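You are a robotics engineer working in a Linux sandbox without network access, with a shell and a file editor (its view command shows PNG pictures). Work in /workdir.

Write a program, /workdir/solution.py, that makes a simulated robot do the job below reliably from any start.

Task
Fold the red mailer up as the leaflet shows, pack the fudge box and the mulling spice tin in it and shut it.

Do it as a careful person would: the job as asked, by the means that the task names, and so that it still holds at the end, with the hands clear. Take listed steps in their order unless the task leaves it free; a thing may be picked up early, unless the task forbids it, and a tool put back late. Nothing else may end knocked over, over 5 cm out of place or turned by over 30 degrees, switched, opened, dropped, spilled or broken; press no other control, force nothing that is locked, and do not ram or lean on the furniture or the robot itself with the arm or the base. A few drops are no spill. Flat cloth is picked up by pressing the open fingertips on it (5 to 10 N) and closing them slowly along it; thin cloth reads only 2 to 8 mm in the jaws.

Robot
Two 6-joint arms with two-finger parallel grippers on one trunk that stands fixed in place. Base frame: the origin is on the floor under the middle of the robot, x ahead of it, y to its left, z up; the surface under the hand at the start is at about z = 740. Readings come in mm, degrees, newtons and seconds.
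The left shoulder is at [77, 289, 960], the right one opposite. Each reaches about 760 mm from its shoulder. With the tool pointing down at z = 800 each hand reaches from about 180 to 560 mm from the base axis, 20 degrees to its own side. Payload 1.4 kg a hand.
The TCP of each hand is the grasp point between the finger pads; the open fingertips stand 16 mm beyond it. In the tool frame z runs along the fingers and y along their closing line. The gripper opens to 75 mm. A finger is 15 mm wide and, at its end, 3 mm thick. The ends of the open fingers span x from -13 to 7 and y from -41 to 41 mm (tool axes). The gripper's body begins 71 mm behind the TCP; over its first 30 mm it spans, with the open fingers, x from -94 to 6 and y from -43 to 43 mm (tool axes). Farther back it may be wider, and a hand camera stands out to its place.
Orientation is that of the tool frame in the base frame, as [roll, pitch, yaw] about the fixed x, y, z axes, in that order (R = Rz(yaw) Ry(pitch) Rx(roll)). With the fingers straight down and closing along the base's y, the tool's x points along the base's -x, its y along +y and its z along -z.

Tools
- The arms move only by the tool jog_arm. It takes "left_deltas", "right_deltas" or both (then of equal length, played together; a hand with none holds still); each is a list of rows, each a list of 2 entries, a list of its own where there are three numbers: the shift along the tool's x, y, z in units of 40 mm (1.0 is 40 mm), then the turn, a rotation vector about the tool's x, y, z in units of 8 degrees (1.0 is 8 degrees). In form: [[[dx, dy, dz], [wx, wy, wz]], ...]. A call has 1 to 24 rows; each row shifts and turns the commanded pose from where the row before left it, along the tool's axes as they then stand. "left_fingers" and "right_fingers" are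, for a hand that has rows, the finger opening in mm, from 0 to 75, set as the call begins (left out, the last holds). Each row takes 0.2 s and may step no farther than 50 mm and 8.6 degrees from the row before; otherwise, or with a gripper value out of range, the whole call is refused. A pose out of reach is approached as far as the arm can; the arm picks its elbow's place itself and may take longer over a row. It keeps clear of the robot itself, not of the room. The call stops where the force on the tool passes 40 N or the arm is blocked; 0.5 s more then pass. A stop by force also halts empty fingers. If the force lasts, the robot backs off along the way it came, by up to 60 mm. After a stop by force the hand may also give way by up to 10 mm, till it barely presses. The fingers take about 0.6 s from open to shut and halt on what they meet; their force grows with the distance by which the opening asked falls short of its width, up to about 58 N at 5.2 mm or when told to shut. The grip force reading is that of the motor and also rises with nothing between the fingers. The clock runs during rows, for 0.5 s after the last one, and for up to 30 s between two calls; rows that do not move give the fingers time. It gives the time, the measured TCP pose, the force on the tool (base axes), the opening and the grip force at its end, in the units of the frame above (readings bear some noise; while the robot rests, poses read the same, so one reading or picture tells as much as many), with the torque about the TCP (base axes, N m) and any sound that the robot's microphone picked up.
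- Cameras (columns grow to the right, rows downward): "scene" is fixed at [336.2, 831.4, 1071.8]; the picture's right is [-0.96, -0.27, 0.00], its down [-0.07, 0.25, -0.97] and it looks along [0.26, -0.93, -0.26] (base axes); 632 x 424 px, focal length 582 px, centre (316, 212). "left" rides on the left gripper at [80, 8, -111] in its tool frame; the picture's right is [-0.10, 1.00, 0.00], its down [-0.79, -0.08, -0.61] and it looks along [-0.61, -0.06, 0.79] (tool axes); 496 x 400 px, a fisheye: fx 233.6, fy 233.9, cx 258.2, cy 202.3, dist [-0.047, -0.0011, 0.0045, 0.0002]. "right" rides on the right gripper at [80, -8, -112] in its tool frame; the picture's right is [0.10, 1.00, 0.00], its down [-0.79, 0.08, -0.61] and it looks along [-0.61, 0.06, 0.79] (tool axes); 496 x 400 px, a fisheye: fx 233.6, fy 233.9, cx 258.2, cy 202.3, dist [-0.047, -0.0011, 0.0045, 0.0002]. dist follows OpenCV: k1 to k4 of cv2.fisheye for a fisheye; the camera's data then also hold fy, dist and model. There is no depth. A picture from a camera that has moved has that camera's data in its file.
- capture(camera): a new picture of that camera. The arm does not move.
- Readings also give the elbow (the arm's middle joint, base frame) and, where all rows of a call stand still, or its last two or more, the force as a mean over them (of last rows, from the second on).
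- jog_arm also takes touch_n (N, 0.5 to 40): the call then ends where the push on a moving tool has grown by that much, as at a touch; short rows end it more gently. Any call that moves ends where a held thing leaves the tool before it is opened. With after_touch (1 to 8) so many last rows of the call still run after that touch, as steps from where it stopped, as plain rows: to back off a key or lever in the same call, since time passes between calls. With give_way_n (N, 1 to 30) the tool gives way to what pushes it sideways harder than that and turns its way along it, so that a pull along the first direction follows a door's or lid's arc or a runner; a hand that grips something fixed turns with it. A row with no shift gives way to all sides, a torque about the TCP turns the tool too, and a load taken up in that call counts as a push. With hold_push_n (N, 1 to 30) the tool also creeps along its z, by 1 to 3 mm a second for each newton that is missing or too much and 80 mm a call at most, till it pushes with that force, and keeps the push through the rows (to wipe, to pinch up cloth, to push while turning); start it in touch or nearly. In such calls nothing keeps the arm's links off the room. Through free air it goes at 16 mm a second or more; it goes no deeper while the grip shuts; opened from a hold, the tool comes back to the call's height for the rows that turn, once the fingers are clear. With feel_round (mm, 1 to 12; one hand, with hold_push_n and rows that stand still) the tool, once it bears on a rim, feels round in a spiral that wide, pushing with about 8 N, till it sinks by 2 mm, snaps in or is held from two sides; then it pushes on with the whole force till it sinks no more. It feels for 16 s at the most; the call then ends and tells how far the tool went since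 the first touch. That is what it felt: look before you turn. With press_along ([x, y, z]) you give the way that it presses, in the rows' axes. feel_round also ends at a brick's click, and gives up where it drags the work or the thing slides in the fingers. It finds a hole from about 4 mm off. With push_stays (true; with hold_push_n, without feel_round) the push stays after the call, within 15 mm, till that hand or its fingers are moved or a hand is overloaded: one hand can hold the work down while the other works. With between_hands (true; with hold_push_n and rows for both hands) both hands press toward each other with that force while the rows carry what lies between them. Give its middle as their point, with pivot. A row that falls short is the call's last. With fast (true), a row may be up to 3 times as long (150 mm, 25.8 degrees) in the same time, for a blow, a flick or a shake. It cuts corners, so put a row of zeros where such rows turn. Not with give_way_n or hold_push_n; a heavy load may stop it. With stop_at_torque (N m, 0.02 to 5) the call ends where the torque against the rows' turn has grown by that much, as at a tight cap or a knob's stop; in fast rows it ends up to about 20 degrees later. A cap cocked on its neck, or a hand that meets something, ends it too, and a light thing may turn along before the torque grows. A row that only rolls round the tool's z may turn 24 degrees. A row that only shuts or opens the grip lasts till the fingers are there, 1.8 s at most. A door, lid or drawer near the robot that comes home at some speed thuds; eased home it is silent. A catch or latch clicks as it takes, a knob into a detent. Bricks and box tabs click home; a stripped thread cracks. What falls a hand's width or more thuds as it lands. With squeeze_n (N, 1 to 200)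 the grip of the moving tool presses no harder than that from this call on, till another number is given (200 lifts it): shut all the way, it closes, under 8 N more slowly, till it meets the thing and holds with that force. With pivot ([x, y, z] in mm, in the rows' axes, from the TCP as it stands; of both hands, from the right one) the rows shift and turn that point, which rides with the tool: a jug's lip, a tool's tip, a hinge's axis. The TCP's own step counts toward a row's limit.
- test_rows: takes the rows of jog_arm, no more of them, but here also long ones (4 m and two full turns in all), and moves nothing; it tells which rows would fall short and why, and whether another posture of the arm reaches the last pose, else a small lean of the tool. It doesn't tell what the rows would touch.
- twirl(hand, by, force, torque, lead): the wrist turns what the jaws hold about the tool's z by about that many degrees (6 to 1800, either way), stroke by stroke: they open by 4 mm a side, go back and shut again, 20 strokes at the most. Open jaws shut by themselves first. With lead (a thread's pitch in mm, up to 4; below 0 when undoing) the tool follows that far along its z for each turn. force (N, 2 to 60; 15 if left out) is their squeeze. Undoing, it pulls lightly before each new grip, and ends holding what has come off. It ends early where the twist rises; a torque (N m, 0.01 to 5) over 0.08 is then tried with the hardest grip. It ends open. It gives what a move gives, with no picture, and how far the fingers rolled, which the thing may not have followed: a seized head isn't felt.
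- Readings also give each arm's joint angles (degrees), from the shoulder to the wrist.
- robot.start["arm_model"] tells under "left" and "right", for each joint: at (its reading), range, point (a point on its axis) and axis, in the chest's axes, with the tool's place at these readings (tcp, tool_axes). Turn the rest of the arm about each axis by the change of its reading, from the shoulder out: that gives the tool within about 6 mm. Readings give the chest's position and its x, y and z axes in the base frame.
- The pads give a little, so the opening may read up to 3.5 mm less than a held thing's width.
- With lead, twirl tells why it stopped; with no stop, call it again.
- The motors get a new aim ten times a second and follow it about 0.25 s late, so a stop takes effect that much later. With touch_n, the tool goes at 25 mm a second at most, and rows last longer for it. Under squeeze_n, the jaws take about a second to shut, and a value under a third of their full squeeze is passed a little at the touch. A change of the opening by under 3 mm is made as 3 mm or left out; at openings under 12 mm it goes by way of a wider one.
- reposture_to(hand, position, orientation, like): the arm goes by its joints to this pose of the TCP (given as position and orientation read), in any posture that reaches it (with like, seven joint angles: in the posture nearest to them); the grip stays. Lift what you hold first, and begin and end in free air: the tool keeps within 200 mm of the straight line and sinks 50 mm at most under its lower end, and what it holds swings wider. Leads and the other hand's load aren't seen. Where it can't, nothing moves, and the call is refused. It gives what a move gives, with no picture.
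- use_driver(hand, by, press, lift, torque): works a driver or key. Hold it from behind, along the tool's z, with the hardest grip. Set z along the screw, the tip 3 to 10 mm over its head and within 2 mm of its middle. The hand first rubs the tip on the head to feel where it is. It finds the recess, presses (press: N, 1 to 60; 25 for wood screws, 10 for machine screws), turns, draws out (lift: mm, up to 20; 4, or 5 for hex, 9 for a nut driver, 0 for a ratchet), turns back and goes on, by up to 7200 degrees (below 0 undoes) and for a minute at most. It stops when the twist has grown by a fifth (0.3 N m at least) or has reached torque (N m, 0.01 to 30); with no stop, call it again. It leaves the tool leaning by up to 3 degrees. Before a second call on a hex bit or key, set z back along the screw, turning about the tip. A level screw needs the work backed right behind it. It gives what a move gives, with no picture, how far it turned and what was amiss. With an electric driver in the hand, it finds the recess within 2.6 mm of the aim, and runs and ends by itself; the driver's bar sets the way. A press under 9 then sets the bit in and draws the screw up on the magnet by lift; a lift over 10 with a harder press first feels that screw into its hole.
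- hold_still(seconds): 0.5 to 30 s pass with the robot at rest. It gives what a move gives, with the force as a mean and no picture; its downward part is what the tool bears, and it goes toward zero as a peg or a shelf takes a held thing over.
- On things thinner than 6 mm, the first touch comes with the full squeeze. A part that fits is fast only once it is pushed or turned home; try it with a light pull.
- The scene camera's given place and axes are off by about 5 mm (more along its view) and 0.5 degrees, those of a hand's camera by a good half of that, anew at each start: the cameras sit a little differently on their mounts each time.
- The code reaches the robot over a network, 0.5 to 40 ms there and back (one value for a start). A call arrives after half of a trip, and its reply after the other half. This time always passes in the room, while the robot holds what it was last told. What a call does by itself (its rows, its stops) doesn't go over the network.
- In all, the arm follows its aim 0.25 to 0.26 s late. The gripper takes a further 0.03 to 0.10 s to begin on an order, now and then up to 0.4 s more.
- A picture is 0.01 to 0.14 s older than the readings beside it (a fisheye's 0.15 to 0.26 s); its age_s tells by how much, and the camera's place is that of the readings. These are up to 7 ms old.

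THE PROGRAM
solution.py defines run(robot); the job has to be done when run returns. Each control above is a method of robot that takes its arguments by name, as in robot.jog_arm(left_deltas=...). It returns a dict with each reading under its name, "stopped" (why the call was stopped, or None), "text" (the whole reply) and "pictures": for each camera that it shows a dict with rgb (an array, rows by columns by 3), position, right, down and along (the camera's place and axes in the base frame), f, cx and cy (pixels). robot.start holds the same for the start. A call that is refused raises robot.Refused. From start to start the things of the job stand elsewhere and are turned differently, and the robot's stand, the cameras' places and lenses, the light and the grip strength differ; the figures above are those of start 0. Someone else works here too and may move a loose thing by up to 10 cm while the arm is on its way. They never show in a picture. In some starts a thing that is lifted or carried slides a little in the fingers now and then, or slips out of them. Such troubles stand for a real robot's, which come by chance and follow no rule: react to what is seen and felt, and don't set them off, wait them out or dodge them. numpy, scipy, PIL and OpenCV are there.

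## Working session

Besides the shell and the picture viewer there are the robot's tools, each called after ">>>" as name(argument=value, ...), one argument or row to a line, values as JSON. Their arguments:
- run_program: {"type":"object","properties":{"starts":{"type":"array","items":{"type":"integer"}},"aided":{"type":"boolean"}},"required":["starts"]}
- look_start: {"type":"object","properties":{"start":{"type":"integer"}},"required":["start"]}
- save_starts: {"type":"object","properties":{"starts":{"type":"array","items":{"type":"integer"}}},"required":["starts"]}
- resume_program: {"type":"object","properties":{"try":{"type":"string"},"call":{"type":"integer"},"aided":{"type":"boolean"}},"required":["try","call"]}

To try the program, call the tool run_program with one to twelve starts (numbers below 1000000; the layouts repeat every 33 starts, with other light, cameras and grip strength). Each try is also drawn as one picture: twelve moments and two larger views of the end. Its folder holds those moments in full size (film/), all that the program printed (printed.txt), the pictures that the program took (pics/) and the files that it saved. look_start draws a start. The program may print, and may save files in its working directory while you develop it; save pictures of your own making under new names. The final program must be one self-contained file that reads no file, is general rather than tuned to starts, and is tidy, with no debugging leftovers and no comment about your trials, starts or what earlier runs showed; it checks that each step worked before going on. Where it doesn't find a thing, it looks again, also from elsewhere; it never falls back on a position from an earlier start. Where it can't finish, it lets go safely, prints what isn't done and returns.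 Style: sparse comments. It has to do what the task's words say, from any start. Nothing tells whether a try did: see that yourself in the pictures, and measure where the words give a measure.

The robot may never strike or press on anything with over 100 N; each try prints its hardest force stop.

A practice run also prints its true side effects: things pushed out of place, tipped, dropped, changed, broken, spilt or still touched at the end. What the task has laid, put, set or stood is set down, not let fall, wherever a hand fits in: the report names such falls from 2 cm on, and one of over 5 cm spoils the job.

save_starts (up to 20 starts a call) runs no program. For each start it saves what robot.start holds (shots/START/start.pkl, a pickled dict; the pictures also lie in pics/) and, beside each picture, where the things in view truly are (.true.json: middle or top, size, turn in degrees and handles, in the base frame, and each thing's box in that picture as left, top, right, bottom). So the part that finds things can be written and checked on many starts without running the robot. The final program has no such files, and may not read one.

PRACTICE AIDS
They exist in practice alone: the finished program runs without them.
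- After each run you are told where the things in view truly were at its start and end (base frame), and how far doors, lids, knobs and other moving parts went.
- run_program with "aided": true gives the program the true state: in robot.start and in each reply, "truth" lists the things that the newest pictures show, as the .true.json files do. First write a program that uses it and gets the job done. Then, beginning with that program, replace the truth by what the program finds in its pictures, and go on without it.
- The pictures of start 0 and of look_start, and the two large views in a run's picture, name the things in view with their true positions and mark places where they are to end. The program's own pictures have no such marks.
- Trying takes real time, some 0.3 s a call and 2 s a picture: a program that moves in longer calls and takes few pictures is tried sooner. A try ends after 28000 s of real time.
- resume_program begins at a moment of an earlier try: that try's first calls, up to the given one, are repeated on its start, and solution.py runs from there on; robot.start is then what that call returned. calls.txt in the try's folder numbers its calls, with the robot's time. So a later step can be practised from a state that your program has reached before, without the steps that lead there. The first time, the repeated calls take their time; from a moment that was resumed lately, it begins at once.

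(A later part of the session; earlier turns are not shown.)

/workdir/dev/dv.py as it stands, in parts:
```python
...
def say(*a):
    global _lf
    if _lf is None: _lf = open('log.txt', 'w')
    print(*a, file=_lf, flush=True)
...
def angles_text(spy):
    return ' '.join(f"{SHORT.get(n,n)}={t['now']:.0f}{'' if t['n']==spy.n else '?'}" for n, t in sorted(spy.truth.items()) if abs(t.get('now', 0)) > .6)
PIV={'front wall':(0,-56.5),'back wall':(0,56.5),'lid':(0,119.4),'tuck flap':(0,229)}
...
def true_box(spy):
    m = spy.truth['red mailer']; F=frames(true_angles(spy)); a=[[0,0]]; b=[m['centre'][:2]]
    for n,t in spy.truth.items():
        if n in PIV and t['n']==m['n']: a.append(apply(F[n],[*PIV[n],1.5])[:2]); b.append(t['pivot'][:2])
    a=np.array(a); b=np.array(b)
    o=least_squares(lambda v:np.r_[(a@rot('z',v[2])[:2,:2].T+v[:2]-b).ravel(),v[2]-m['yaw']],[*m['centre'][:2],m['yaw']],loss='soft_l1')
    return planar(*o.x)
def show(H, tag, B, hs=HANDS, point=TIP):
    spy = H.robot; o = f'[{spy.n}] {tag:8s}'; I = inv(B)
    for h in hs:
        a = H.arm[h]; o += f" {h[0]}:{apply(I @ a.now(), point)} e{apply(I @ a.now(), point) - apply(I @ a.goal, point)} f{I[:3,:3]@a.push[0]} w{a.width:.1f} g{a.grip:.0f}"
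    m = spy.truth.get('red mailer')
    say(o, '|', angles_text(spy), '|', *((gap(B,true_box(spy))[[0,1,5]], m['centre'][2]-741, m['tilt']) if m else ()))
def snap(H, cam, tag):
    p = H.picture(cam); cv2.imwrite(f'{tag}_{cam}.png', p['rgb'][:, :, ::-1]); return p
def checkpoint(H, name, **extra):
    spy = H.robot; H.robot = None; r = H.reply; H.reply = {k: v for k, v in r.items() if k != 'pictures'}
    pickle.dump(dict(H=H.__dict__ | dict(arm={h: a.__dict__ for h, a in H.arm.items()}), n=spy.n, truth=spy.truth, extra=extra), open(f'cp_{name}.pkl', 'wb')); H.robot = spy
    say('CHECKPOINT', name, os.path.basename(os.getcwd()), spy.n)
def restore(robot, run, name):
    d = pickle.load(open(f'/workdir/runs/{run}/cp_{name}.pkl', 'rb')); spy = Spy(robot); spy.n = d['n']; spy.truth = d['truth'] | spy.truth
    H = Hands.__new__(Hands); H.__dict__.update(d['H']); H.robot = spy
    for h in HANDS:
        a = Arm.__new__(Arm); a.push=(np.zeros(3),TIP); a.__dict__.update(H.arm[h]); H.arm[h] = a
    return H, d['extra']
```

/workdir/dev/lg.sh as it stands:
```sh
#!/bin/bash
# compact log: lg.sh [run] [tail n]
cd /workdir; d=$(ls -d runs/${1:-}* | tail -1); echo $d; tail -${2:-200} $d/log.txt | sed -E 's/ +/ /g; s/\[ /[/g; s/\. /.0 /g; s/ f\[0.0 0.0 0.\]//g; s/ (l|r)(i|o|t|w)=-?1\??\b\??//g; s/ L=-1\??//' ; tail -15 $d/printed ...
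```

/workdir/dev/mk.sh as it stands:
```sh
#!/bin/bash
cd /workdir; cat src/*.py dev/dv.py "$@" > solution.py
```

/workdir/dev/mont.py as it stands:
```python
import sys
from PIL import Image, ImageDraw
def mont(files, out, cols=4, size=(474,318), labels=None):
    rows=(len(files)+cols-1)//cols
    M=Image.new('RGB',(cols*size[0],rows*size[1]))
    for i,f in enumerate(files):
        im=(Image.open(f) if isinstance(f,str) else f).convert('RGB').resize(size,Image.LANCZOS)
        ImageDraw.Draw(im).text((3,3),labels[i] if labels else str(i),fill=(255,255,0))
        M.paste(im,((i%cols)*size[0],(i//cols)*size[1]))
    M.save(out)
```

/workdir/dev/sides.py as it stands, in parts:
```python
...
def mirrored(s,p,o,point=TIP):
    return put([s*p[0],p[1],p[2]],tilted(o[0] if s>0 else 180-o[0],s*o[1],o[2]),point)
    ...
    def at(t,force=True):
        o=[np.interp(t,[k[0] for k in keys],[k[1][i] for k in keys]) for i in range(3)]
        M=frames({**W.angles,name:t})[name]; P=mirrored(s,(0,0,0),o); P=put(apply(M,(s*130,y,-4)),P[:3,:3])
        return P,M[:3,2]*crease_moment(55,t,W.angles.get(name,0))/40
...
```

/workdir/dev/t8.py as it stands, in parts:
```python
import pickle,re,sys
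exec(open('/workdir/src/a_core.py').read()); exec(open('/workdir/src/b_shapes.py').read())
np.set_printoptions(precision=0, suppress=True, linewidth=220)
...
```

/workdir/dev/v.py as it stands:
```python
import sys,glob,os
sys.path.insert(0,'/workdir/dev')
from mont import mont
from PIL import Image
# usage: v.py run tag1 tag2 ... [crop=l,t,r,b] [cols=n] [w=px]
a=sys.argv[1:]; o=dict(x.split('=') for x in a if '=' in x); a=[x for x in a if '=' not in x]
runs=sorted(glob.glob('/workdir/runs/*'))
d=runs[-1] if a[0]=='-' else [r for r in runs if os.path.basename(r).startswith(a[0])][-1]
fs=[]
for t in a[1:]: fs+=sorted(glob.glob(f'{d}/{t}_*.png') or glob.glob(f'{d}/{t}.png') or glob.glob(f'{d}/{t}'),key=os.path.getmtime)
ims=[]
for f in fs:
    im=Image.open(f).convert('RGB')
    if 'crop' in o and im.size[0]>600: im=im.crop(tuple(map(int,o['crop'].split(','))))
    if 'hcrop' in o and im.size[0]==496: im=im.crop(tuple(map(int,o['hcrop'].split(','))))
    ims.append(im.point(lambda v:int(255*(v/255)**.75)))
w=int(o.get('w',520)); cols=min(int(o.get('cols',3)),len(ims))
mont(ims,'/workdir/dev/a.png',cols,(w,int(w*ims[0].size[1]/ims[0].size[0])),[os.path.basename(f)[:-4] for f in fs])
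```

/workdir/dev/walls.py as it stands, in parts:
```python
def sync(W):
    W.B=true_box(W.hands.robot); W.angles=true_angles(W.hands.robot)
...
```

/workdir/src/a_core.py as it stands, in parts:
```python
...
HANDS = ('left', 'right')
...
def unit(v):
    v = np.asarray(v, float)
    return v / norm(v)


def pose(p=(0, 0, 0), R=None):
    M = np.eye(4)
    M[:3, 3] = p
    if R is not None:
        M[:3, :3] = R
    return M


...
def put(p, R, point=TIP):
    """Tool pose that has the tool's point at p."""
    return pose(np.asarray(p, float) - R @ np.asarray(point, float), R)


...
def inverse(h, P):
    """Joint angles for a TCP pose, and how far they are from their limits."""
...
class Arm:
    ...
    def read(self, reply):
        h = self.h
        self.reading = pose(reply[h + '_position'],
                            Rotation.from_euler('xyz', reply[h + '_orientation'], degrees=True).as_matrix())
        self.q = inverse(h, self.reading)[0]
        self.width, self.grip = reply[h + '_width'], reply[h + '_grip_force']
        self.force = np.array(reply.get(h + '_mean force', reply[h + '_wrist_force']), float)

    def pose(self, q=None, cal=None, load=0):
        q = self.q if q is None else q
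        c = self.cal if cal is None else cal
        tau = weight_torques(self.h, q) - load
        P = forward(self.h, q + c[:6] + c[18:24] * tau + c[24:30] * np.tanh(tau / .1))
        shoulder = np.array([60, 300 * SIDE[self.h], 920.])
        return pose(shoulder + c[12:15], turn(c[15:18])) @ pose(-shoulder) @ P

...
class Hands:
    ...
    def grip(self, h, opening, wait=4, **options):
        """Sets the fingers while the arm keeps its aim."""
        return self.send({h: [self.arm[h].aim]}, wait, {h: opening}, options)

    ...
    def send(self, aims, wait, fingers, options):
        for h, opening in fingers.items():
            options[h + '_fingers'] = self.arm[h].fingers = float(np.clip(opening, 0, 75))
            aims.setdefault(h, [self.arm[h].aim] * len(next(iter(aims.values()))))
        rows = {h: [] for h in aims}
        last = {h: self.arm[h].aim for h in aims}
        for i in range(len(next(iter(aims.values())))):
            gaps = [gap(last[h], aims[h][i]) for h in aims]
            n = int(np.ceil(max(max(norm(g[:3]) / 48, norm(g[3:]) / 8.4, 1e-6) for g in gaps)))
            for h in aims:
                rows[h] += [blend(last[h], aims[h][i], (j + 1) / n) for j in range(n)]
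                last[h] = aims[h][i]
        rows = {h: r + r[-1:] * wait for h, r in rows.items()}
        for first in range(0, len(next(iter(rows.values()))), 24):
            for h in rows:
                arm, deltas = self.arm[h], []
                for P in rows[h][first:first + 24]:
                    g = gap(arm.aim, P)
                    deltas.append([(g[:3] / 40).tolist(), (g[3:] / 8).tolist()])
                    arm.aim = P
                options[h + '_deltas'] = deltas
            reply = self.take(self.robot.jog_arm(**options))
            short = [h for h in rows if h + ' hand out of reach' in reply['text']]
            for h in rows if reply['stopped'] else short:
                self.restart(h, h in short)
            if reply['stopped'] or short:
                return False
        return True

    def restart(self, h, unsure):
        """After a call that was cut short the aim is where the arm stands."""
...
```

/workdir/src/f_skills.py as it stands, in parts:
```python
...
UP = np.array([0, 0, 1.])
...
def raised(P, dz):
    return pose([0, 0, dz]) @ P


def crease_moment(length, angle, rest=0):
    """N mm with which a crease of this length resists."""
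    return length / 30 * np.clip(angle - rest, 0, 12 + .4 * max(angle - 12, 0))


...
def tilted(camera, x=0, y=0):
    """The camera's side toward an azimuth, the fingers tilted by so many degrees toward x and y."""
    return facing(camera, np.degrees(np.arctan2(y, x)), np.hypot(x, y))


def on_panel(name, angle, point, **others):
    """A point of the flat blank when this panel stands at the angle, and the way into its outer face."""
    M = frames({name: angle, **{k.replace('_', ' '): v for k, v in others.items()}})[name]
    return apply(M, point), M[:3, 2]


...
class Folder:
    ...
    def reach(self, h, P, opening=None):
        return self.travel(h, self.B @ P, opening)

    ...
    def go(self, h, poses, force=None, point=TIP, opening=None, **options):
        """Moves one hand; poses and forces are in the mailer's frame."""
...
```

```bash
cd /workdir; dev/lg.sh '' 70 | cut -c1-260
```

```text
runs/041_start2
taken
['stopped', 'text', 'time', 'left_position', 'left_orientation', 'left_wrist_force', 'left_torque', 'left_width', 'left_grip_force', 'left_joint angles', 'left_elbow', 'right_position', 'right_orientation', 'right_wrist_force', 'right_torque', 'right_width', '
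[228] down4 r:[84.7 9.6 66.2] e[-3.3 -0.4 -1.8] f[0.0 0.0 -4.] w0.0 g34 | B=83 F=82 lbe=-4? rbe=90 rfe=90 ri=108 ro=90 rt=71 | [18.0 7.3 -1.5] 21.0 6
None None
[229] down8 r:[86.3 4.6 63.0 ] e[-1.7 -5.4 -5.0 ] f[0.0 0.0 -8.] w0.0 g34 | B=83 F=82 lbe=-4? rbe=90 rfe=90 ri=108 ro=90 rt=71 | [19.1 2.7 -1.9] 18.0 6
None None
[230] down12 r:[87.9 2.9 59.2] e[-0.1 -7.1 -8.8] f[0.0 0.0 -12.] w0.0 g34 | B=83 F=82 lbe=-4? rbe=90 rfe=90 ri=108 ro=90 rt=71 | [19.5 1.1 -2.4] 17.0 6
None None
[231] down18 r:[89.9 -1.7 48.7] e[1.9 -11.7 -19.3] f[0.0 0.0 -18.] w0.0 g35 | B=83 F=82 lbe=-4? rbe=90 rfe=90 ri=107 ro=90 rt=72 | [18.1 -2.5 -2.8] 14.0 8
None None
[232] down26 r:[90.1 -4.3 45.8] e[2.1 -14.3 -22.2] f[0.0 0.0 -26.] w0.0 g34 | B=83 F=83 lbe=-4? L=-4 rbe=90 rfe=89 ri=101 ro=90 rt=78 | [18.6 -2.1 -3.6] 15.0 7
None None
time: 381.1
left_position: [370.9, 31.2, 820.1]
left_orientation: [172.5, 41.6, 81.7]
left_wrist_force: [-1.5, -4.2, -5.7]
left_mean force: [-1.46, -4.41, -4.77]
left_torque: [0.63, -0.04, -0.29]
left_width: 2.4
left_grip_force: 58.2
left_joint angles: [32.3, 24.2, 0.0, 119.6, 8.6, 56.7, -54.8]
left_elbow: [169.0, 231.0, 1201.0]
right_position: [419.6, -90.5, 794.7]
right_orientation: [167.1, 10.1, -178.9]
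right_wrist_force: [0.5, 4.6, 12.8]
right_mean force: [0.3, 4.95, 13.41]
right_torque: [-0.19, -0.1, -0.09]
right_width: 0.0
right_grip_force: 34.1
right_joint angles: [24.7, 37.8, 0.0, 98.4, 29.5, 82.2, 23.4]
right_elbow: [224.8, -224.0, 1169.0]
right joints allow a turn about the tool's z of: [100.0, -140.0]
chest position: [-0.1, 0.1, 960.2]
chest axes: [[1.0, 0.0, 0.0001], [0.0, 1.0, 0.0], [-0.0001, 0.0, 1.0]]
stops so far: 1
[233] off l:[-18.1 -49.8 66.0 ] e[16.5 6.3 23.9] w2.4 g58 r:[89.4 8.1 96.6] e[1.4 -1.9 -1.4] w0.0 g35 | B=83 F=83 lbe=-4? rbe=90 rfe=90 ri=102 ro=90 rt=78 | [19.8 6.8 -2.6] 20.0 6
CHECKPOINT pressed 041_start2 233
```

```bash
cd /workdir
python3 - <<'E'
p='/workdir/src/a_core.py'; s=open(p).read()
s=s.replace("for h in rows if reply['stopped'] else short:","for h in HANDS if reply['stopped'] else short:")
open(p,'w').write(s)
E
cat > dev/e18.py <<'E'
def run(robot):
    H,x=restore(robot,'039_start2','forked'); spy=H.robot; W=Folder(H,true_box(spy)); sync(W); side='right'; s=1
    P=mirrored(s,(89,24,16),(-90,0,52))
    say(inverse(side,W.B@P))
    W.go(side,P,step=8,wait=2); show(H,'lean',W.B)
    for F in (4,8,12):
        W.go(side,P,force=-F*UP,wait=3); show(H,'down%d'%F,W.B,[side])
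    snap(H,'right','palm'); snap(H,'scene','palm')
    for q in (10,20):
        H.grip(side,0,wait=8,squeeze_n=q); show(H,'pinch',W.B,[side])
    for F in (18,24,30):
        W.go(side,P,force=-F*UP,wait=3); show(H,'down%d'%F,W.B,[side])
    H.grip(side,16,squeeze_n=200); show(H,'open',W.B,[side])
    W.go(side,W.at(side),force=0*UP); H.grip(side,30,squeeze_n=200); show(H,'open',W.B)
E
dev/mk.sh dev/flat.py dev/walls.py dev/sides.py dev/e18.py
```

```text
(no output)
```

>>> resume_program(
  try="039_start2",
  call=216,
  aided=true,
)

```text
start 2: the program ran to its end; ended at 364 s after 14 calls; force stops 0; side effects: gift box front is still touched; gift box right inner is still touched; picture: runs/042_start2/film.png
truly, at the start (base frame, mm): red mailer middle [394.0, 55.0, 741.0], turned -88.0 degrees; fudge box middle [485.0, 322.0, 749.0], turned 28.0 degrees; red mailer inside top [398.0, 55.0, 743.0], turned -88.0 degrees; mulling spice tin middle [320.0, -296.0, 749.0], turned -126.0 degrees; red mailer right front ear middle [312.0, -63.0, 741.0], turned to -0.0 degrees (shut 90.0, open 0.0); red mailer right inner wall middle [402.0, -139.0, 741.0], turned to 0.0 degrees (shut 90.0, open 0.0); red mailer right wall top middle [401.0, -105.0, 741.0], turned to 0.0 degrees (shut 90.0, open 0.0); red mailer right outer wall middle [399.0, -70.0, 741.0], turned to -0.0 degrees (shut 90.0, open 0.0); red mailer front wall middle [306.0, 51.0, 741.0], turned to 0.0 degrees (shut 90.0, open 0.0); red mailer right back ear middle [485.0, -56.0, 741.0], turned to 0.0 degrees (shut 90.0, open 0.0); red mailer back wall middle [482.0, 59.0, 741.0], turned to -0.0 degrees (shut 90.0, open 0.0); red mailer right lid wing middle [573.0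, -43.0, 741.0], turned to 0.0 degrees (shut 90.0, open 0.0); red mailer left front ear middle [303.0, 166.0, 741.0], turned to -0.0 degrees (shut 90.0, open 0.0); red mailer left outer wall middle [389.0, 180.0, 741.0], turned to -0.0 degrees (shut 90.0, open 0.0); red mailer lid middle [568.0, 62.0, 741.0], turned to -0.0 degrees (shut 90.0, open 0.0); red mailer left inner wall middle [386.0, 249.0, 741.0], turned to 0.0 degrees (shut 90.0, open 0.0)
truly, at the end (base frame, mm): red mailer middle [437.0, 11.0, 742.0], turned -87.0 degrees; fudge box middle [399.0, 430.0, 749.0], turned 1.0 degrees; red mailer inside top [441.0, 11.0, 743.0], turned -87.0 degrees; mulling spice tin middle [404.0, -431.0, 749.0], turned -179.0 degrees; red mailer right outer wall middle [442.0, -83.0, 773.0], turned to 89.0 degrees (shut 90.0, open 0.0); red mailer right inner wall middle [441.0, -68.0, 777.0], turned to 97.3 degrees (shut 90.0, open 0.0); red mailer right front ear middle [409.0, -81.0, 773.0], turned to 89.5 degrees (shut 90.0, open 0.0); red mailer right wall top middle [441.0, -80.0, 806.0], turned to 67.2 degrees (shut 90.0, open 0.0); red mailer right back ear middle [477.0, -78.0, 775.0], turned to 89.3 degrees (shut 90.0, open 0.0); red mailer front wall middle [379.0, 8.0, 773.0], turned to 87.2 degrees (shut 90.0, open 0.0); red mailer left front ear middle [374.0, 123.0, 772.0], turned to -0.5 degrees (shut 90.0, open 0.0); red mailer back wall middle [498.0, 14.0, 773.0], turned to 82.3 degrees (shut 90.0, open 0.0); red mailer left outer wall middle [431.0, 136.0, 742.0], turned to 0.6 degrees (shut 90.0, open 0.0); red mailer right lid wing middle [515.0, -91.0, 859.0], turned to 0.0 degrees (shut 90.0, open 0.0); red mailer left wall top middle [430.0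, 171.0, 743.0], turned to 1.2 degrees (shut 90.0, open 0.0); red mailer left back ear middle [494.0, 129.0, 771.0], turned to -4.0 degrees (shut 90.0, open 0.0)
truly, parts that move: red mailer right front ear turns from 90 (shut) to 0 (open) degrees: -0 at the start, -0 to 94 on the way, 89.5 at the end; red mailer right inner wall turns from 90 (shut) to 0 (open) degrees: 0 at the start, 0 to 109.9 on the way, 97.3 at the end; red mailer right wall top turns from 90 (shut) to 0 (open) degrees: 0 at the start, 0 to 83.8 on the way, 67.2 at the end; red mailer right outer wall turns from 90 (shut) to 0 (open) degrees: -0 at the start, -0 to 90.5 on the way, 89 at the end; red mailer front wall turns from 90 (shut) to 0 (open) degrees: 0 at the start, 0 to 92.4 on the way, 87.2 at the end; red mailer right back ear turns from 90 (shut) to 0 (open) degrees: 0 at the start, 0 to 93.7 on the way, 89.3 at the end; red mailer back wall turns from 90 (shut) to 0 (open) degrees: -0 at the start, -0 to 89 on the way, 82.3 at the end; red mailer right lid wing turns from 90 (shut) to 0 (open) degrees: 0 at the start, 0 to 0 on the way, 0 at the end
```

```bash
cd /workdir; dev/lg.sh '' 70 | cut -c1-260
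```

```text
runs/042_start2
(array([38.4, 35.8, 128.2, -29.2, 119.0 , 25.7]), np.float64(46.82862392881265))
[217] lean l:[-35.2 -52.3 39.8] e[-5.3 2.9 0.3] f[0.0 0.0 -9.] w2.4 g58 r:[84.0 19.9 19.5] e[-5.0 -4.1 3.5] w20.0 g2 | B=83 F=88 lbe=-4 rbe=89 rfe=89 ri=90 ro=89 rt=79 | [-2.4 6.8 2.5] 1.0 0
[218] down4 r:[84.1 20.8 20.3] e[-4.9 -3.2 4.3] f[0.0 0.0 -4.] w20.0 g2 | B=83 F=88 lbe=-4 rbe=89 rfe=89 ri=90 ro=89 rt=79 | [-2.4 6.8 2.5] 0.0 0
[219] down8 r:[83.7 21.7 21.1] e[-5.3 -2.3 5.1] f[0.0 0.0 -8.] w20.0 g2 | B=83 F=88 lbe=-4 rbe=89 rfe=89 ri=90 ro=89 rt=79 | [-2.4 6.9 2.5] 1.0 0
[220] down12 r:[83.3 22.0 21.3] e[-5.7 -2.0 5.3] f[0.0 0.0 -12.] w20.0 g1 | B=83 F=88 lbe=-4 rbe=89 rfe=89 ri=90 ro=89 rt=79 | [-2.4 6.9 2.5] 1.0 0
[223] pinch r:[84.2 22.2 21.3] e[-4.8 -1.8 5.3] f[0.0 0.0 -12.] w17.6 g9 | B=83 F=88 lbe=-4 rbe=89 rfe=89 ri=95 ro=89 rt=76 | [-2.4 6.9 2.5] 0.0 0
[224] pinch r:[87.8 22.1 21.0 ] e[-1.2 -1.9 5.0 ] f[0.0 0.0 -12.] w8.9 g30 | B=83 F=88 lbe=-4 rbe=90 rfe=90 ri=110 ro=90 rt=70 | [-2.4 6.8 2.5] 0.0 0
[225] down18 r:[89.4 20.3 17.2] e[0.4 -3.7 1.2] f[0.0 0.0 -18.] w8.9 g30 | B=83 F=88 lbe=-4 rbe=90 rfe=90 ri=110 ro=90 rt=70 | [-2.4 6.8 2.5] 0.0 0
[226] down24 r:[90.3 18.8 16.5] e[1.3 -5.2 0.5] f[0.0 0.0 -24.] w8.9 g30 | B=83 F=88 lbe=-4 rbe=90 rfe=90 ri=110 ro=90 rt=70 | [-2.4 6.9 2.5] 0.0 0
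 ! 227 ['stopped in row 4 (right hand): the arm was blocked; the commanded pose is now the measured one']
[227] down30 r:[88.1 21.6 20.1] e[0.0 0.0 0.] w8.6 g30 | B=83 F=88 lbe=-4 rbe=90 rfe=90 ri=109 ro=90 rt=71 | [-2.3 8.9 2.2] 2.0 1
[228] open r:[86.5 21.2 20.2] e[-1.6 -0.4 0.1] w15.9 g1 | B=82 F=87 lbe=-4 rbe=89 rfe=90 ri=106 ro=90 rt=69 | [-2.2 9.0 2.2] 1.0 0
[230] open l:[-37.3 -51.2 39.4] e[-0.1 0.1 0.0 ] w2.4 g58 r:[84.4 20.6 19.8] e[-2.1 -0.5 -0.4] w30.0 g0 | B=82 F=87 lbe=-4 rbe=89 rfe=90 ri=97 ro=89 rt=67 | [-2.2 9.1 2.2] 1.0 0
```

```bash
cd /workdir; python3 dev/v.py - palm cols=2 w=900 crop=180,80,480,320
```

```text
(no output)
```

View /workdir/dev/a.png

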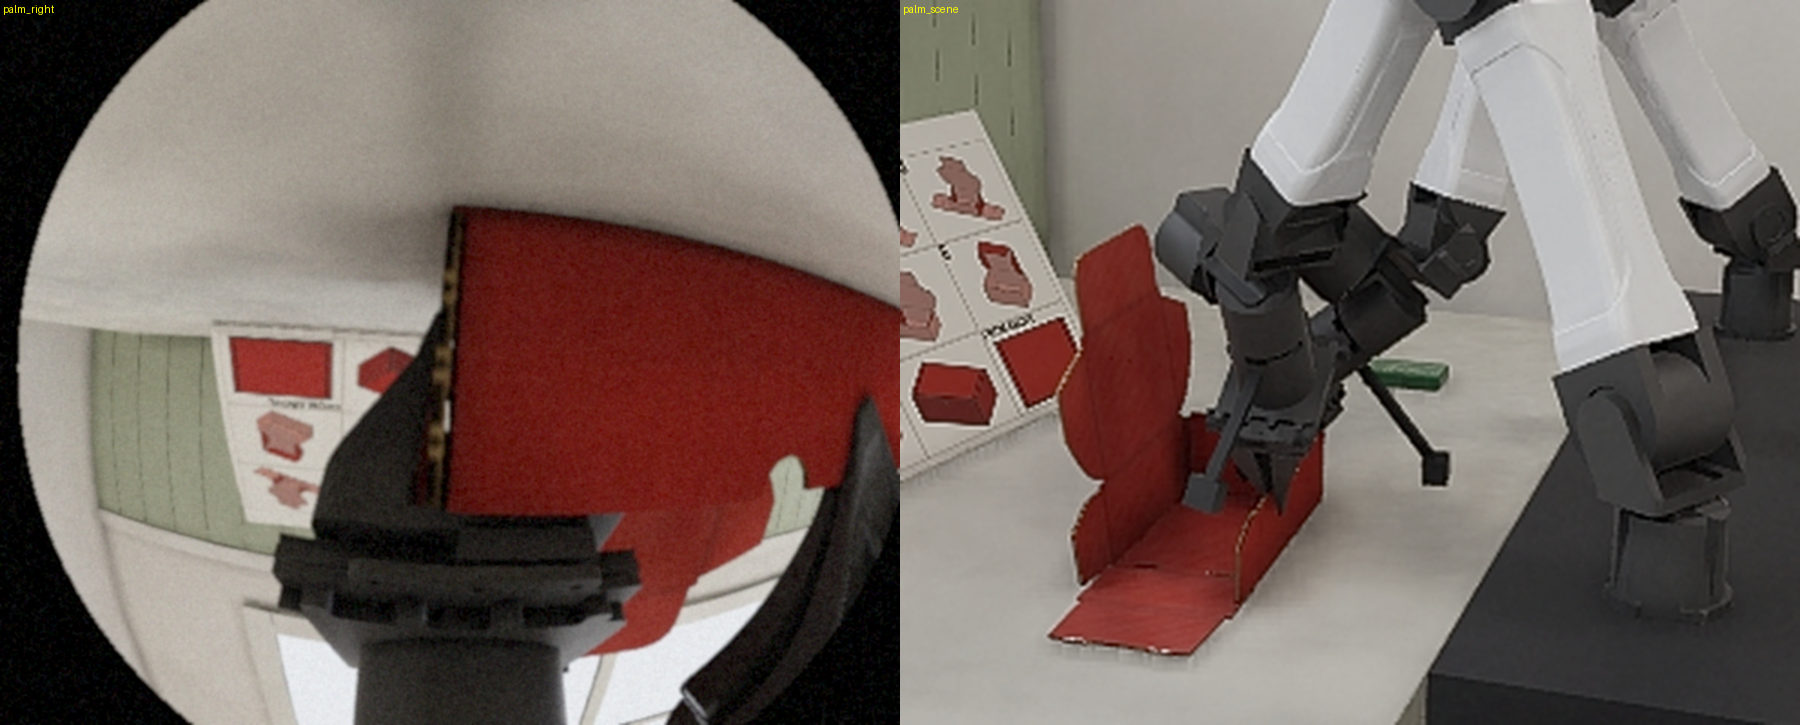

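```bash
cd /workdir; sed -i "s/={t\['now'\]:.0f}/={t['now']:.1f}/" dev/dv.py; sed -i 's/; s\/ (l|r)(i|o|t|w)=-?1.*$/; s\/ (l|r)(i|o|t|w)=-?[01]\\.[0-9]\\??\/\/g; s\/ L=-?[01]\\.[0-9]\\??\/\/'"'"' ; tail -15 $d\/printed.txt/' dev/lg.sh; cat dev/lg.sh; cat > dev/e19.py <<'E'
def run(robot):
    H,x=restore(robot,'031_start2','walls'); spy=H.robot; W=Folder(H,true_box(spy)); sync(W)
    R=tilted(180,0,10); t0=W.angles['front wall']
    W.reach('right',put([25,-100,70],R),0)
    tb=W.angles['back wall']; p,n=on_panel('back wall',tb,(10,56.5+7,-4)); S=put(p,tilted(180,3,-50))
    W.reach('left',pose([0,25,10])@S,0); W.go('left',S,step=10)
    W.go('right',put([25,-80,50],R))
    for t,p in ((90,(-61,45)),(120,(-36,44)),(135,(-25,38))):
        n=on_panel('front wall',t,(0,0,0))[1]; W.go('right',put([25,*p],R),force=n*crease_moment(180,t,t0)/50,step=12); show(H,'f%d'%t,W.B)
    for t,F in ((142,8),(146,12),(149,16),(152,20),(155,25),(158,30),(160,35)):
        p,n=on_panel('front wall',t,(25,-56.5-52,-2)); W.go('right',put(p,R),force=F*unit(n+[0,0,-.6]),step=8,wait=3); show(H,'F%d'%F,W.B,['right'])
    W.go('right',[put([25,*p],R) for p in ((-30,42),(-62,52),(-90,60),(-100,90))],step=15); show(H,'off',W.B)
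E
dev/mk.sh dev/flat.py dev/walls.py dev/sides.py dev/e19.py
```

```text
#!/bin/bash
# compact log: lg.sh [run] [tail n]
cd /workdir; d=$(ls -d runs/${1:-}* | tail -1); echo $d; tail -${2:-200} $d/log.txt | sed -E 's/ +/ /g; s/\[ /[/g; s/\. /.0 /g; s/ f\[0.0 0.0 0.\]//g; s/ (l|r)(i|o|t|w)=-?[01]\.[0-9]\??//g; s/ L=-?[01]\.[0-9]\??//' ; tail -15 $d/printed.txt
```

>>> resume_program(
  try="031_start2",
  call=137,
  aided=true,
)

```text
start 2: the program ran to its end; ended at 253 s after 15 calls; force stops 0; side effects: gift box back is still touched; picture: runs/043_start2/film.png
truly, at the start (base frame, mm): red mailer middle [394.0, 55.0, 741.0], turned -88.0 degrees; fudge box middle [485.0, 322.0, 749.0], turned 28.0 degrees; red mailer inside top [398.0, 55.0, 743.0], turned -88.0 degrees; mulling spice tin middle [320.0, -296.0, 749.0], turned -126.0 degrees; red mailer right front ear middle [312.0, -63.0, 741.0], turned to -0.0 degrees (shut 90.0, open 0.0); red mailer right inner wall middle [402.0, -139.0, 741.0], turned to 0.0 degrees (shut 90.0, open 0.0); red mailer right wall top middle [401.0, -105.0, 741.0], turned to 0.0 degrees (shut 90.0, open 0.0); red mailer right outer wall middle [399.0, -70.0, 741.0], turned to -0.0 degrees (shut 90.0, open 0.0); red mailer front wall middle [306.0, 51.0, 741.0], turned to 0.0 degrees (shut 90.0, open 0.0); red mailer right back ear middle [485.0, -56.0, 741.0], turned to 0.0 degrees (shut 90.0, open 0.0); red mailer back wall middle [482.0, 59.0, 741.0], turned to -0.0 degrees (shut 90.0, open 0.0); red mailer right lid wing middle [573.0, -43.0, 741.0], turned to 0.0 degrees (shut 90.0, open 0.0); red mailer left front ear middle [303.0, 166.0, 741.0], turned to -0.0 degrees (shut 90.0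, open 0.0); red mailer left outer wall middle [389.0, 180.0, 741.0], turned to -0.0 degrees (shut 90.0, open 0.0); red mailer lid middle [568.0, 62.0, 741.0], turned to -0.0 degrees (shut 90.0, open 0.0); red mailer left inner wall middle [386.0, 249.0, 741.0], turned to 0.0 degrees (shut 90.0, open 0.0)
truly, at the end (base frame, mm): red mailer middle [382.0, -180.0, 741.0], turned 12.0 degrees; fudge box middle [399.0, 430.0, 749.0], turned 1.0 degrees; red mailer inside top [381.0, -176.0, 743.0], turned 12.0 degrees; mulling spice tin middle [404.0, -431.0, 749.0], turned -179.0 degrees; red mailer back wall middle [369.0, -120.0, 773.0], turned to 80.8 degrees (shut 90.0, open 0.0); red mailer front wall middle [393.0, -235.0, 773.0], turned to 91.2 degrees (shut 90.0, open 0.0); red mailer lid middle [366.0, -106.0, 858.0], turned to -0.6 degrees (shut 90.0, open 0.0); red mailer right back ear middle [482.0, -95.0, 771.0], turned to -4.0 degrees (shut 90.0, open 0.0); red mailer right front ear middle [504.0, -226.0, 772.0], turned to -32.2 degrees (shut 90.0, open 0.0); red mailer left back ear middle [256.0, -141.0, 771.0], turned to -4.0 degrees (shut 90.0, open 0.0); red mailer right outer wall middle [504.0, -155.0, 742.0], turned to 0.0 degrees (shut 90.0, open 0.0); red mailer right lid wing middle [470.0, -85.0, 858.0], turned to 0.0 degrees (shut 90.0, open 0.0); red mailer left outer wall middle [259.0, -205.0, 742.0], turned to 0.0 degrees (shut 90.0, open 0.0); red mailer left front ear middle [287.0, -270.0, 772.0], turned to -32.2 degrees (shut 90.0, open 0.0); red mailer left lid wing middle [263.0, -127.0, 858.0], turned to -0.0 degrees (shut 90.0, open 0.0); red mailer right wall top middle [538.0, -148.0, 742.0], turned to 0.9 degrees (shut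 90.0, open 0.0)
truly, parts that move: red mailer right front ear turns from 90 (shut) to 0 (open) degrees: -0 at the start, -32.2 to -0 on the way, -32.2 at the end; red mailer right inner wall turns from 90 (shut) to 0 (open) degrees: 0 at the start, 0 to 0.9 on the way, 0.9 at the end; red mailer right wall top turns from 90 (shut) to 0 (open) degrees: 0 at the start, 0 to 0.9 on the way, 0.9 at the end; red mailer right outer wall turns from 90 (shut) to 0 (open) degrees: -0 at the start, -0 to -0 on the way, 0 at the end; red mailer front wall turns from 90 (shut) to 0 (open) degrees: 0 at the start, 0 to 158.8 on the way, 91.2 at the end; red mailer right back ear turns from 90 (shut) to 0 (open) degrees: 0 at the start, -4 to 0 on the way, -4 at the end; red mailer back wall turns from 90 (shut) to 0 (open) degrees: -0 at the start, -0 to 81.2 on the way, 80.8 at the end; red mailer right lid wing turns from 90 (shut) to 0 (open) degrees: 0 at the start, 0 to 0 on the way, 0 at the end
```

```bash
cd /workdir; dev/lg.sh '' 70 | cut -c1-260
```

```text
runs/043_start2
[142] f90 l:[10.0 63.7 7.3] e[0.0 0.7 -0.2] w0.0 g44 r:[22.7 -56.4 44.1] e[-2.3 4.6 -0.9] f[0.0 1.4 0.0 ] w0.0 g45 | B=80.6 F=87.9 lbe=-4.0 lfe=-0.7 rbe=-4.0 rfe=-0.7? | [-0.7 2.9 0.1] 0.0 0
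[143] f120 l:[8.3 66.2 4.9] e[-1.7 3.2 -2.7] w0.0 g44 r:[24.4 -29.2 40.4] e[-0.6 6.8 -3.6] f[0.0 4.4 -2.5] w0.0 g45 | B=80.9 F=122.1 lbe=-4.0 lfe=-0.7 rbe=-4.0 rfe=-0.7? | [0.6 5.7 2.2] 0.0 0
[144] f135 l:[8.1 66.4 4.2] e[-1.9 3.4 -3.4] w0.0 g45 r:[24.0 -19.9 33.8] e[-1.0 5.1 -4.2] f[0.0 4.8 -4.8] w0.0 g45 | B=81.0 F=135.9 lbe=-4.0 lfe=-1.5 rbe=-4.0 rfe=-0.7? | [0.9 6.2 2.5] 0.0 0
[145] F8 r:[23.9 -18.2 33.6] e[-1.1 -0.5 -2.7] f[0.0 3.2 -7.3] w0.0 g44 | B=81.0 F=137.7 lbe=-4.0 lfe=-3.7 rbe=-4.0 rfe=-0.7? | [0.8 6.3 2.5] 0.0 0
[146] F12 r:[23.9 -16.5 31.9] e[-1.1 -1.2 -1.6] f[0.0 4.4 -11.2] w0.0 g45 | B=81.0 F=140.4 lbe=-4.0 lfe=-7.4 rbe=-4.0 rfe=-0.7? | [0.7 6.3 2.4] 0.0 0
[147] F16 r:[24.2 -15.4 30.2] e[-0.8 -1.7 -1.0 ] f[0.0 5.3 -15.1] w0.0 g44 | B=81.0 F=143.6 lbe=-4.0 lfe=-13.7 rbe=-4.0 rfe=-0.7? | [0.8 6.3 2.4] 0.0 0
[148] F20 r:[23.9 -14.0 28.2] e[-1.1 -1.8 -0.8] f[0.0 6.0 -19.1] w0.0 g45 | B=81.0 F=146.8 lbe=-4.0 lfe=-21.5 rbe=-4.0 rfe=-0.7? | [0.8 6.3 2.4] 0.0 0
[149] F25 r:[23.9 -12.7 26.6] e[-1.1 -1.9 -0.0 ] f[0.0 6.8 -24.1] w0.0 g44 | B=81.0 F=149.7 lbe=-4.0 lfe=-29.2 rbe=-4.0 rfe=-0.7? | [0.7 6.3 2.5] 0.0 0
[150] F30 r:[22.8 -11.8 24.3] e[-2.2 -2.2 0.1] f[0.0 7.1 -29.1] w0.0 g44 | B=81.0 F=152.5 lbe=-4.0 lfe=-39.2 rbe=-4.0 rfe=-0.7? | [0.7 6.3 2.4] 0.0 0
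[151] F35 r:[20.2 -9.7 17.3] e[-4.8 -0.9 -5.2] f[0.0 7.6 -34.2] w0.0 g45 | B=81.0 F=158.8 lbe=-4.0 lfe=-59.8 rbe=-4.0 rfe=-0.7? | [0.7 6.3 2.4] 0.0 0
[152] off l:[8.1 66.7 3.7] e[-1.9 3.6 -3.9] w0.0 g44 r:[23.9 -100.3 90.7] e[-1.1 -0.3 0.7] w0.0 g44 | B=80.8 F=91.2 lbe=-4.0 lfe=-32.2 rbe=-4.0 rfe=-0.7? | [0.2 6.0 2.3] 0.0 0
```

```bash
cd /workdir
cat > dev/e20.py <<'E'
def run(robot):
    H,x=restore(robot,'040_start2','half'); spy=H.robot; W=Folder(H,true_box(spy)); sync(W); side='right'; s=1
    H.restart('left',True); H.restart('right',True); show(H,'start',W.B)
    W.go('left',W.at('left'),force=-12*UP); show(H,'start',W.B)
    o=(-86,-63,3); at=lambda x,t,off:mirrored(s,on_panel('back wall',t,(x,56.5+40,-off))[0],o)
    W.reach(side,at(150,70,14),0); W.go(side,at(75,75,10))
    for F in (2,4,6):
        W.go(side,at(75,88,5),force=[0,-F,0],step=8); show(H,'up%d'%F,W.B)
        if H.robot.truth['back wall']['now']>88: break
    W.go(side,[at(75,70,14),at(160,70,14)]); show(H,'off',W.B,[side]); sync(W)
    P=mirrored(1,(89,10,68),(-90,-10,10))
    W.reach(side,raised(P,20),0); W.go(side,P)
    for F in (4,8,12,18,24,30):
        W.go(side,P,force=-F*UP,wait=3); show(H,'down%d'%F,W.B,[side])
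    W.go(side,raised(P,30)); show(H,'off',W.B)
    checkpoint(H,'pressed',B=W.B)
E
dev/mk.sh dev/flat.py dev/walls.py dev/sides.py dev/e20.py
```

```text
(no output)
```

>>> resume_program(
  try="040_start2",
  call=233,
  aided=true,
)

```text
start 2: the program ran to its end; ended at 395 s after 17 calls; force stops 1, the hardest at 54 N; side effects: gift box front is still touched; picture: runs/044_start2/film.png
truly, at the start (base frame, mm): red mailer middle [394.0, 55.0, 741.0], turned -88.0 degrees; fudge box middle [485.0, 322.0, 749.0], turned 28.0 degrees; red mailer inside top [398.0, 55.0, 743.0], turned -88.0 degrees; mulling spice tin middle [320.0, -296.0, 749.0], turned -126.0 degrees; red mailer right front ear middle [312.0, -63.0, 741.0], turned to -0.0 degrees (shut 90.0, open 0.0); red mailer right inner wall middle [402.0, -139.0, 741.0], turned to 0.0 degrees (shut 90.0, open 0.0); red mailer right wall top middle [401.0, -105.0, 741.0], turned to 0.0 degrees (shut 90.0, open 0.0); red mailer right outer wall middle [399.0, -70.0, 741.0], turned to -0.0 degrees (shut 90.0, open 0.0); red mailer front wall middle [306.0, 51.0, 741.0], turned to 0.0 degrees (shut 90.0, open 0.0); red mailer right back ear middle [485.0, -56.0, 741.0], turned to 0.0 degrees (shut 90.0, open 0.0); red mailer back wall middle [482.0, 59.0, 741.0], turned to -0.0 degrees (shut 90.0, open 0.0); red mailer right lid wing middle [573.0, -43.0, 741.0], turned to 0.0 degrees (shut 90.0, open 0.0); red mailer left front ear middle [303.0, 166.0, 741.0], turned to -0.0 degrees (shut 90.0, open 0.0); red mailer left outer wall middle [389.0, 180.0, 741.0], turned to -0.0 degrees (shut 90.0, open 0.0); red mailer lid middle [568.0, 62.0, 741.0], turned to -0.0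 degrees (shut 90.0, open 0.0); red mailer left inner wall middle [386.0, 249.0, 741.0], turned to 0.0 degrees (shut 90.0, open 0.0)
truly, at the end (base frame, mm): red mailer middle [434.0, 16.0, 741.0], turned -86.0 degrees; fudge box middle [399.0, 430.0, 749.0], turned 1.0 degrees; red mailer inside top [438.0, 16.0, 743.0], turned -86.0 degrees; mulling spice tin middle [404.0, -431.0, 749.0], turned -179.0 degrees; red mailer right inner wall middle [441.0, -91.0, 815.0], turned to 54.9 degrees (shut 90.0, open 0.0); red mailer front wall middle [377.0, 12.0, 773.0], turned to 88.5 degrees (shut 90.0, open 0.0); red mailer right wall top middle [443.0, -117.0, 794.0], turned to 39.1 degrees (shut 90.0, open 0.0); red mailer left front ear middle [369.0, 127.0, 772.0], turned to -0.5 degrees (shut 90.0, open 0.0); red mailer right front ear middle [408.0, -76.0, 772.0], turned to 90.5 degrees (shut 90.0, open 0.0); red mailer right outer wall middle [441.0, -97.0, 766.0], turned to 51.2 degrees (shut 90.0, open 0.0); red mailer right lid wing middle [529.0, -76.0, 845.0], turned to 48.8 degrees (shut 90.0, open 0.0); red mailer right back ear middle [499.0, -74.0, 781.0], turned to 82.5 degrees (shut 90.0, open 0.0); red mailer left outer wall middle [426.0, 140.0, 742.0], turned to 0.5 degrees (shut 90.0, open 0.0); red mailer left wall top middle [424.0, 175.0, 742.0], turned to 1.2 degrees (shut 90.0, open 0.0); red mailer lid middle [540.0, 22.0, 842.0], turned to 35.4 degrees (shut 90.0, open 0.0); red mailer back wall middle [512.0, 21.0, 765.0], turned to 47.2 degrees (shut 90.0, open 0.0)
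truly, parts that move: red mailer right front ear turns from 90 (shut) to 0 (open) degrees: -0 at the start, -0 to 90.5 on the way, 90.5 at the end; red mailer right inner wall turns from 90 (shut) to 0 (open) degrees: 0 at the start, 0 to 109.2 on the way, 54.9 at the end; red mailer right wall top turns from 90 (shut) to 0 (open) degrees: 0 at the start, 0 to 70.1 on the way, 39.1 at the end; red mailer right outer wall turns from 90 (shut) to 0 (open) degrees: -0 at the start, -0 to 89.9 on the way, 51.2 at the end; red mailer front wall turns from 90 (shut) to 0 (open) degrees: 0 at the start, 0 to 91 on the way, 88.5 at the end; red mailer right back ear turns from 90 (shut) to 0 (open) degrees: 0 at the start, 0 to 89.6 on the way, 82.5 at the end; red mailer back wall turns from 90 (shut) to 0 (open) degrees: -0 at the start, -0 to 90 on the way, 47.2 at the end; red mailer right lid wing turns from 90 (shut) to 0 (open) degrees: 0 at the start, 0 to 89 on the way, 48.8 at the end
```

```bash
cd /workdir; dev/lg.sh '' 70 | cut -c1-260
```

```text
runs/044_start2
[226] start l:[-37.9 -57.9 39.3] e[-0.0 -0.1 -0.0 ] w2.4 g58 r:[87.5 -10.6 85.9] e[0.0 0.0 0.] w49.7 g0 | B=82.5 F=88.2 lbe=-4.0? rbe=89.5 rfe=89.5 ri=109.2 ro=89.9 rt=69.7 | [0.0 0.0 0.] 1.0 0
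[227] start l:[-37.1 -58.6 39.3] e[0.8 -0.7 0.0 ] f[0.0 0.0 -12.] w2.4 g57 r:[87.5 -10.5 85.9] e[0.0 0.1 0.0 ] w49.7 g0 | B=82.5 F=88.1 lbe=-4.0? rbe=89.5 rfe=89.5 ri=109.2 ro=89.9 rt=69.7 | [-0.0 0.0 -0.] 1.0 0
[231] up2 l:[-37.6 -58.2 39.4] e[0.2 -0.3 0.1] f[0.0 0.0 -12.] w2.4 g58 r:[74.4 63.4 41.0 ] e[-0.6 -1.0 -0.3] f[-0.0 -2.0 0.] w0.0 g34 | B=90.0 F=91.0 lbe=-4.0 rbe=89.6 rfe=89.6 ri=109.2 ro=89.9 rt=69.8 | [-0.2 -1.8 -0.3] 3.0 3
[232] off r:[160.5 82.9 36.0 ] e[0.5 -1.8 2.2] w0.0 g35 | B=86.1 F=88.0 lbe=-4.0 rbe=89.5 rfe=89.5 ri=109.0 ro=89.9 rt=70.0 | [-0.1 -0.2 -0.1] 1.0 0
[235] down4 r:[89.8 11.4 77.4] e[0.8 1.4 9.4] f[0.0 0.0 -4.] w0.0 g34 | B=82.2 F=88.1 lbe=-4.0? rbe=89.5 rfe=89.5 ri=108.8 rw=79.4 ro=89.9 rt=70.1 | [-5.6 4.2 3.0 ] 0.0 0
[236] down8 r:[89.7 11.9 77.5] e[0.7 1.9 9.5] f[0.0 0.0 -8.] w0.0 g34 | B=82.1 F=88.1 lbe=-4.0? rbe=89.5 rfe=89.5 ri=109.1 rw=79.8 ro=89.9 rt=69.8 | [-5.6 4.1 3.0 ] 0.0 0
 ! 237 ['stopped in row 3 (right hand): the force on the tool passed its limit at 54 N (the readings are from after the stop); the commanded pose is now the measured one']
[237] down12 r:[97.3 3.1 62.8] e[0.0 0.0 0.] w0.0 g0 | B=81.1 F=88.4 lbe=-4.0 rbe=87.9 rfe=90.5 ri=64.7 rw=89.0 ro=83.0 rt=44.8 | [-6.1 4.8 2.9] 1.0 0
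[238] down18 r:[97.8 20.8 57.6] e[8.8 10.8 -10.4] f[0.0 0.0 -18.] w0.0 g0 | B=73.3 F=88.4 lbe=-4.0? L=8.6 rbe=86.1 rfe=90.5 ri=64.5 rw=88.1 ro=80.5 rt=44.8 | [-6.2 5.2 3.0 ] 1.0 0
[239] down24 r:[97.9 21.0 57.9] e[8.9 11.0 -10.1] f[0.0 0.0 -24.] w0.0 g0 | B=71.9 F=88.4 lbe=-4.0? L=10.6 rbe=85.9 rfe=90.5 ri=63.9 rw=88.1 ro=80.4 rt=44.7 | [-6.2 5.0 3.0 ] 1.0 0
[240] down30 r:[119.1 -16.5 17.4] e[30.1 -26.5 -50.6] f[0.0 0.0 -30.] w0.0 g0 | B=25.6 F=88.5 lbe=-2.2 L=10.6? rbe=74.2 rfe=90.5 ri=55.2 rw=67.6 ro=73.5 rt=41.5 | [-6.5 4.9 2.8] 1.0 0
[241] off l:[-40.8 -55.0 39.0 ] e[-0.4 0.3 -0.0 ] w2.4 g58 r:[87.4 11.5 100.2] e[-1.6 1.5 2.2] w0.0 g0 | B=47.2 F=88.5 lbe=-2.2? L=35.4 rbe=82.5 rfe=90.5 ri=54.9 rw=48.8 ro=51.2 rt=39.1 | [-6.5 5.1 3.0 ] 0.0 0
CHECKPOINT pressed 044_start2 241
```

```bash
cd /workdir; python3 - <<'E'
p='/workdir/dev/e20.py'; s=open(p).read()
s=s.replace("W.reach(side,raised(P,20),0); W.go(side,P)","W.go(side,[mirrored(s,(185,70,40),o),mirrored(s,(175,-20,50),o),mirrored(s,(130,-10,95),(-90,-10,15)),raised(P,15)]); W.go(side,P)")
s=s.replace("(89,10,68),(-90,-10,10)","(89,0,68),(-90,-5,15)")
open(p,'w').write(s)
E
dev/mk.sh dev/flat.py dev/walls.py dev/sides.py dev/e20.py
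```

```text
(no output)
```

>>> resume_program(
  try="040_start2",
  call=233,
  aided=true,
)

```text
start 2: the program ran to its end; ended at 396 s after 17 calls; force stops 0; side effects: gift box front is still touched; gift box flap is still touched; picture: runs/045_start2/film.png
truly, at the start (base frame, mm): red mailer middle [394.0, 55.0, 741.0], turned -88.0 degrees; fudge box middle [485.0, 322.0, 749.0], turned 28.0 degrees; red mailer inside top [398.0, 55.0, 743.0], turned -88.0 degrees; mulling spice tin middle [320.0, -296.0, 749.0], turned -126.0 degrees; red mailer right front ear middle [312.0, -63.0, 741.0], turned to -0.0 degrees (shut 90.0, open 0.0); red mailer right inner wall middle [402.0, -139.0, 741.0], turned to 0.0 degrees (shut 90.0, open 0.0); red mailer right wall top middle [401.0, -105.0, 741.0], turned to 0.0 degrees (shut 90.0, open 0.0); red mailer right outer wall middle [399.0, -70.0, 741.0], turned to -0.0 degrees (shut 90.0, open 0.0); red mailer front wall middle [306.0, 51.0, 741.0], turned to 0.0 degrees (shut 90.0, open 0.0); red mailer right back ear middle [485.0, -56.0, 741.0], turned to 0.0 degrees (shut 90.0, open 0.0); red mailer back wall middle [482.0, 59.0, 741.0], turned to -0.0 degrees (shut 90.0, open 0.0); red mailer right lid wing middle [573.0, -43.0, 741.0], turned to 0.0 degrees (shut 90.0, open 0.0); red mailer left front ear middle [303.0, 166.0, 741.0], turned to -0.0 degrees (shut 90.0, open 0.0); red mailer left outer wall middle [389.0, 180.0, 741.0], turned to -0.0 degrees (shut 90.0, open 0.0); red mailer lid middle [568.0, 62.0, 741.0], turned to -0.0 degrees (shut 90.0, open 0.0); red mailer left inner wall middle [386.0, 249.0, 741.0], turned to 0.0 degrees (shut 90.0, open 0.0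)
truly, at the end (base frame, mm): red mailer middle [430.0, 10.0, 742.0], turned -89.0 degrees; fudge box middle [399.0, 430.0, 749.0], turned 1.0 degrees; red mailer inside top [434.0, 10.0, 743.0], turned -89.0 degrees; mulling spice tin middle [404.0, -431.0, 749.0], turned -179.0 degrees; red mailer right wall top middle [432.0, -80.0, 804.0], turned to 93.8 degrees (shut 90.0, open 0.0); red mailer front wall middle [372.0, 9.0, 773.0], turned to 88.1 degrees (shut 90.0, open 0.0); red mailer left front ear middle [370.0, 124.0, 772.0], turned to -0.5 degrees (shut 90.0, open 0.0); red mailer right lid wing middle [498.0, -94.0, 859.0], turned to -1.1 degrees (shut 90.0, open 0.0); red mailer right inner wall middle [432.0, -76.0, 773.0], turned to 85.6 degrees (shut 90.0, open 0.0); red mailer right outer wall middle [432.0, -83.0, 773.0], turned to 89.6 degrees (shut 90.0, open 0.0); red mailer right front ear middle [400.0, -81.0, 772.0], turned to 89.5 degrees (shut 90.0, open 0.0); red mailer right back ear middle [465.0, -79.0, 773.0], turned to 89.5 degrees (shut 90.0, open 0.0); red mailer left outer wall middle [427.0, 135.0, 742.0], turned to 0.5 degrees (shut 90.0, open 0.0); red mailer lid middle [495.0, 12.0, 859.0], turned to -3.6 degrees (shut 90.0, open 0.0); red mailer back wall middle [488.0, 11.0, 773.0], turned to 87.3 degrees (shut 90.0, open 0.0); red mailer left wall top middle [426.0, 170.0, 742.0], turned to 1.2 degrees (shut 90.0, open 0.0)
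truly, parts that move: red mailer right front ear turns from 90 (shut) to 0 (open) degrees: -0 at the start, -0 to 89.6 on the way, 89.5 at the end; red mailer right inner wall turns from 90 (shut) to 0 (open) degrees: 0 at the start, 0 to 109.2 on the way, 85.6 at the end; red mailer right wall top turns from 90 (shut) to 0 (open) degrees: 0 at the start, 0 to 94.9 on the way, 93.8 at the end; red mailer right outer wall turns from 90 (shut) to 0 (open) degrees: -0 at the start, -0 to 89.9 on the way, 89.6 at the end; red mailer front wall turns from 90 (shut) to 0 (open) degrees: 0 at the start, 0 to 91 on the way, 88.1 at the end; red mailer right back ear turns from 90 (shut) to 0 (open) degrees: 0 at the start, 0 to 89.6 on the way, 89.5 at the end; red mailer back wall turns from 90 (shut) to 0 (open) degrees: -0 at the start, -0 to 90 on the way, 87.3 at the end; red mailer right lid wing turns from 90 (shut) to 0 (open) degrees: 0 at the start, -1.1 to 0 on the way, -1.1 at the end
```

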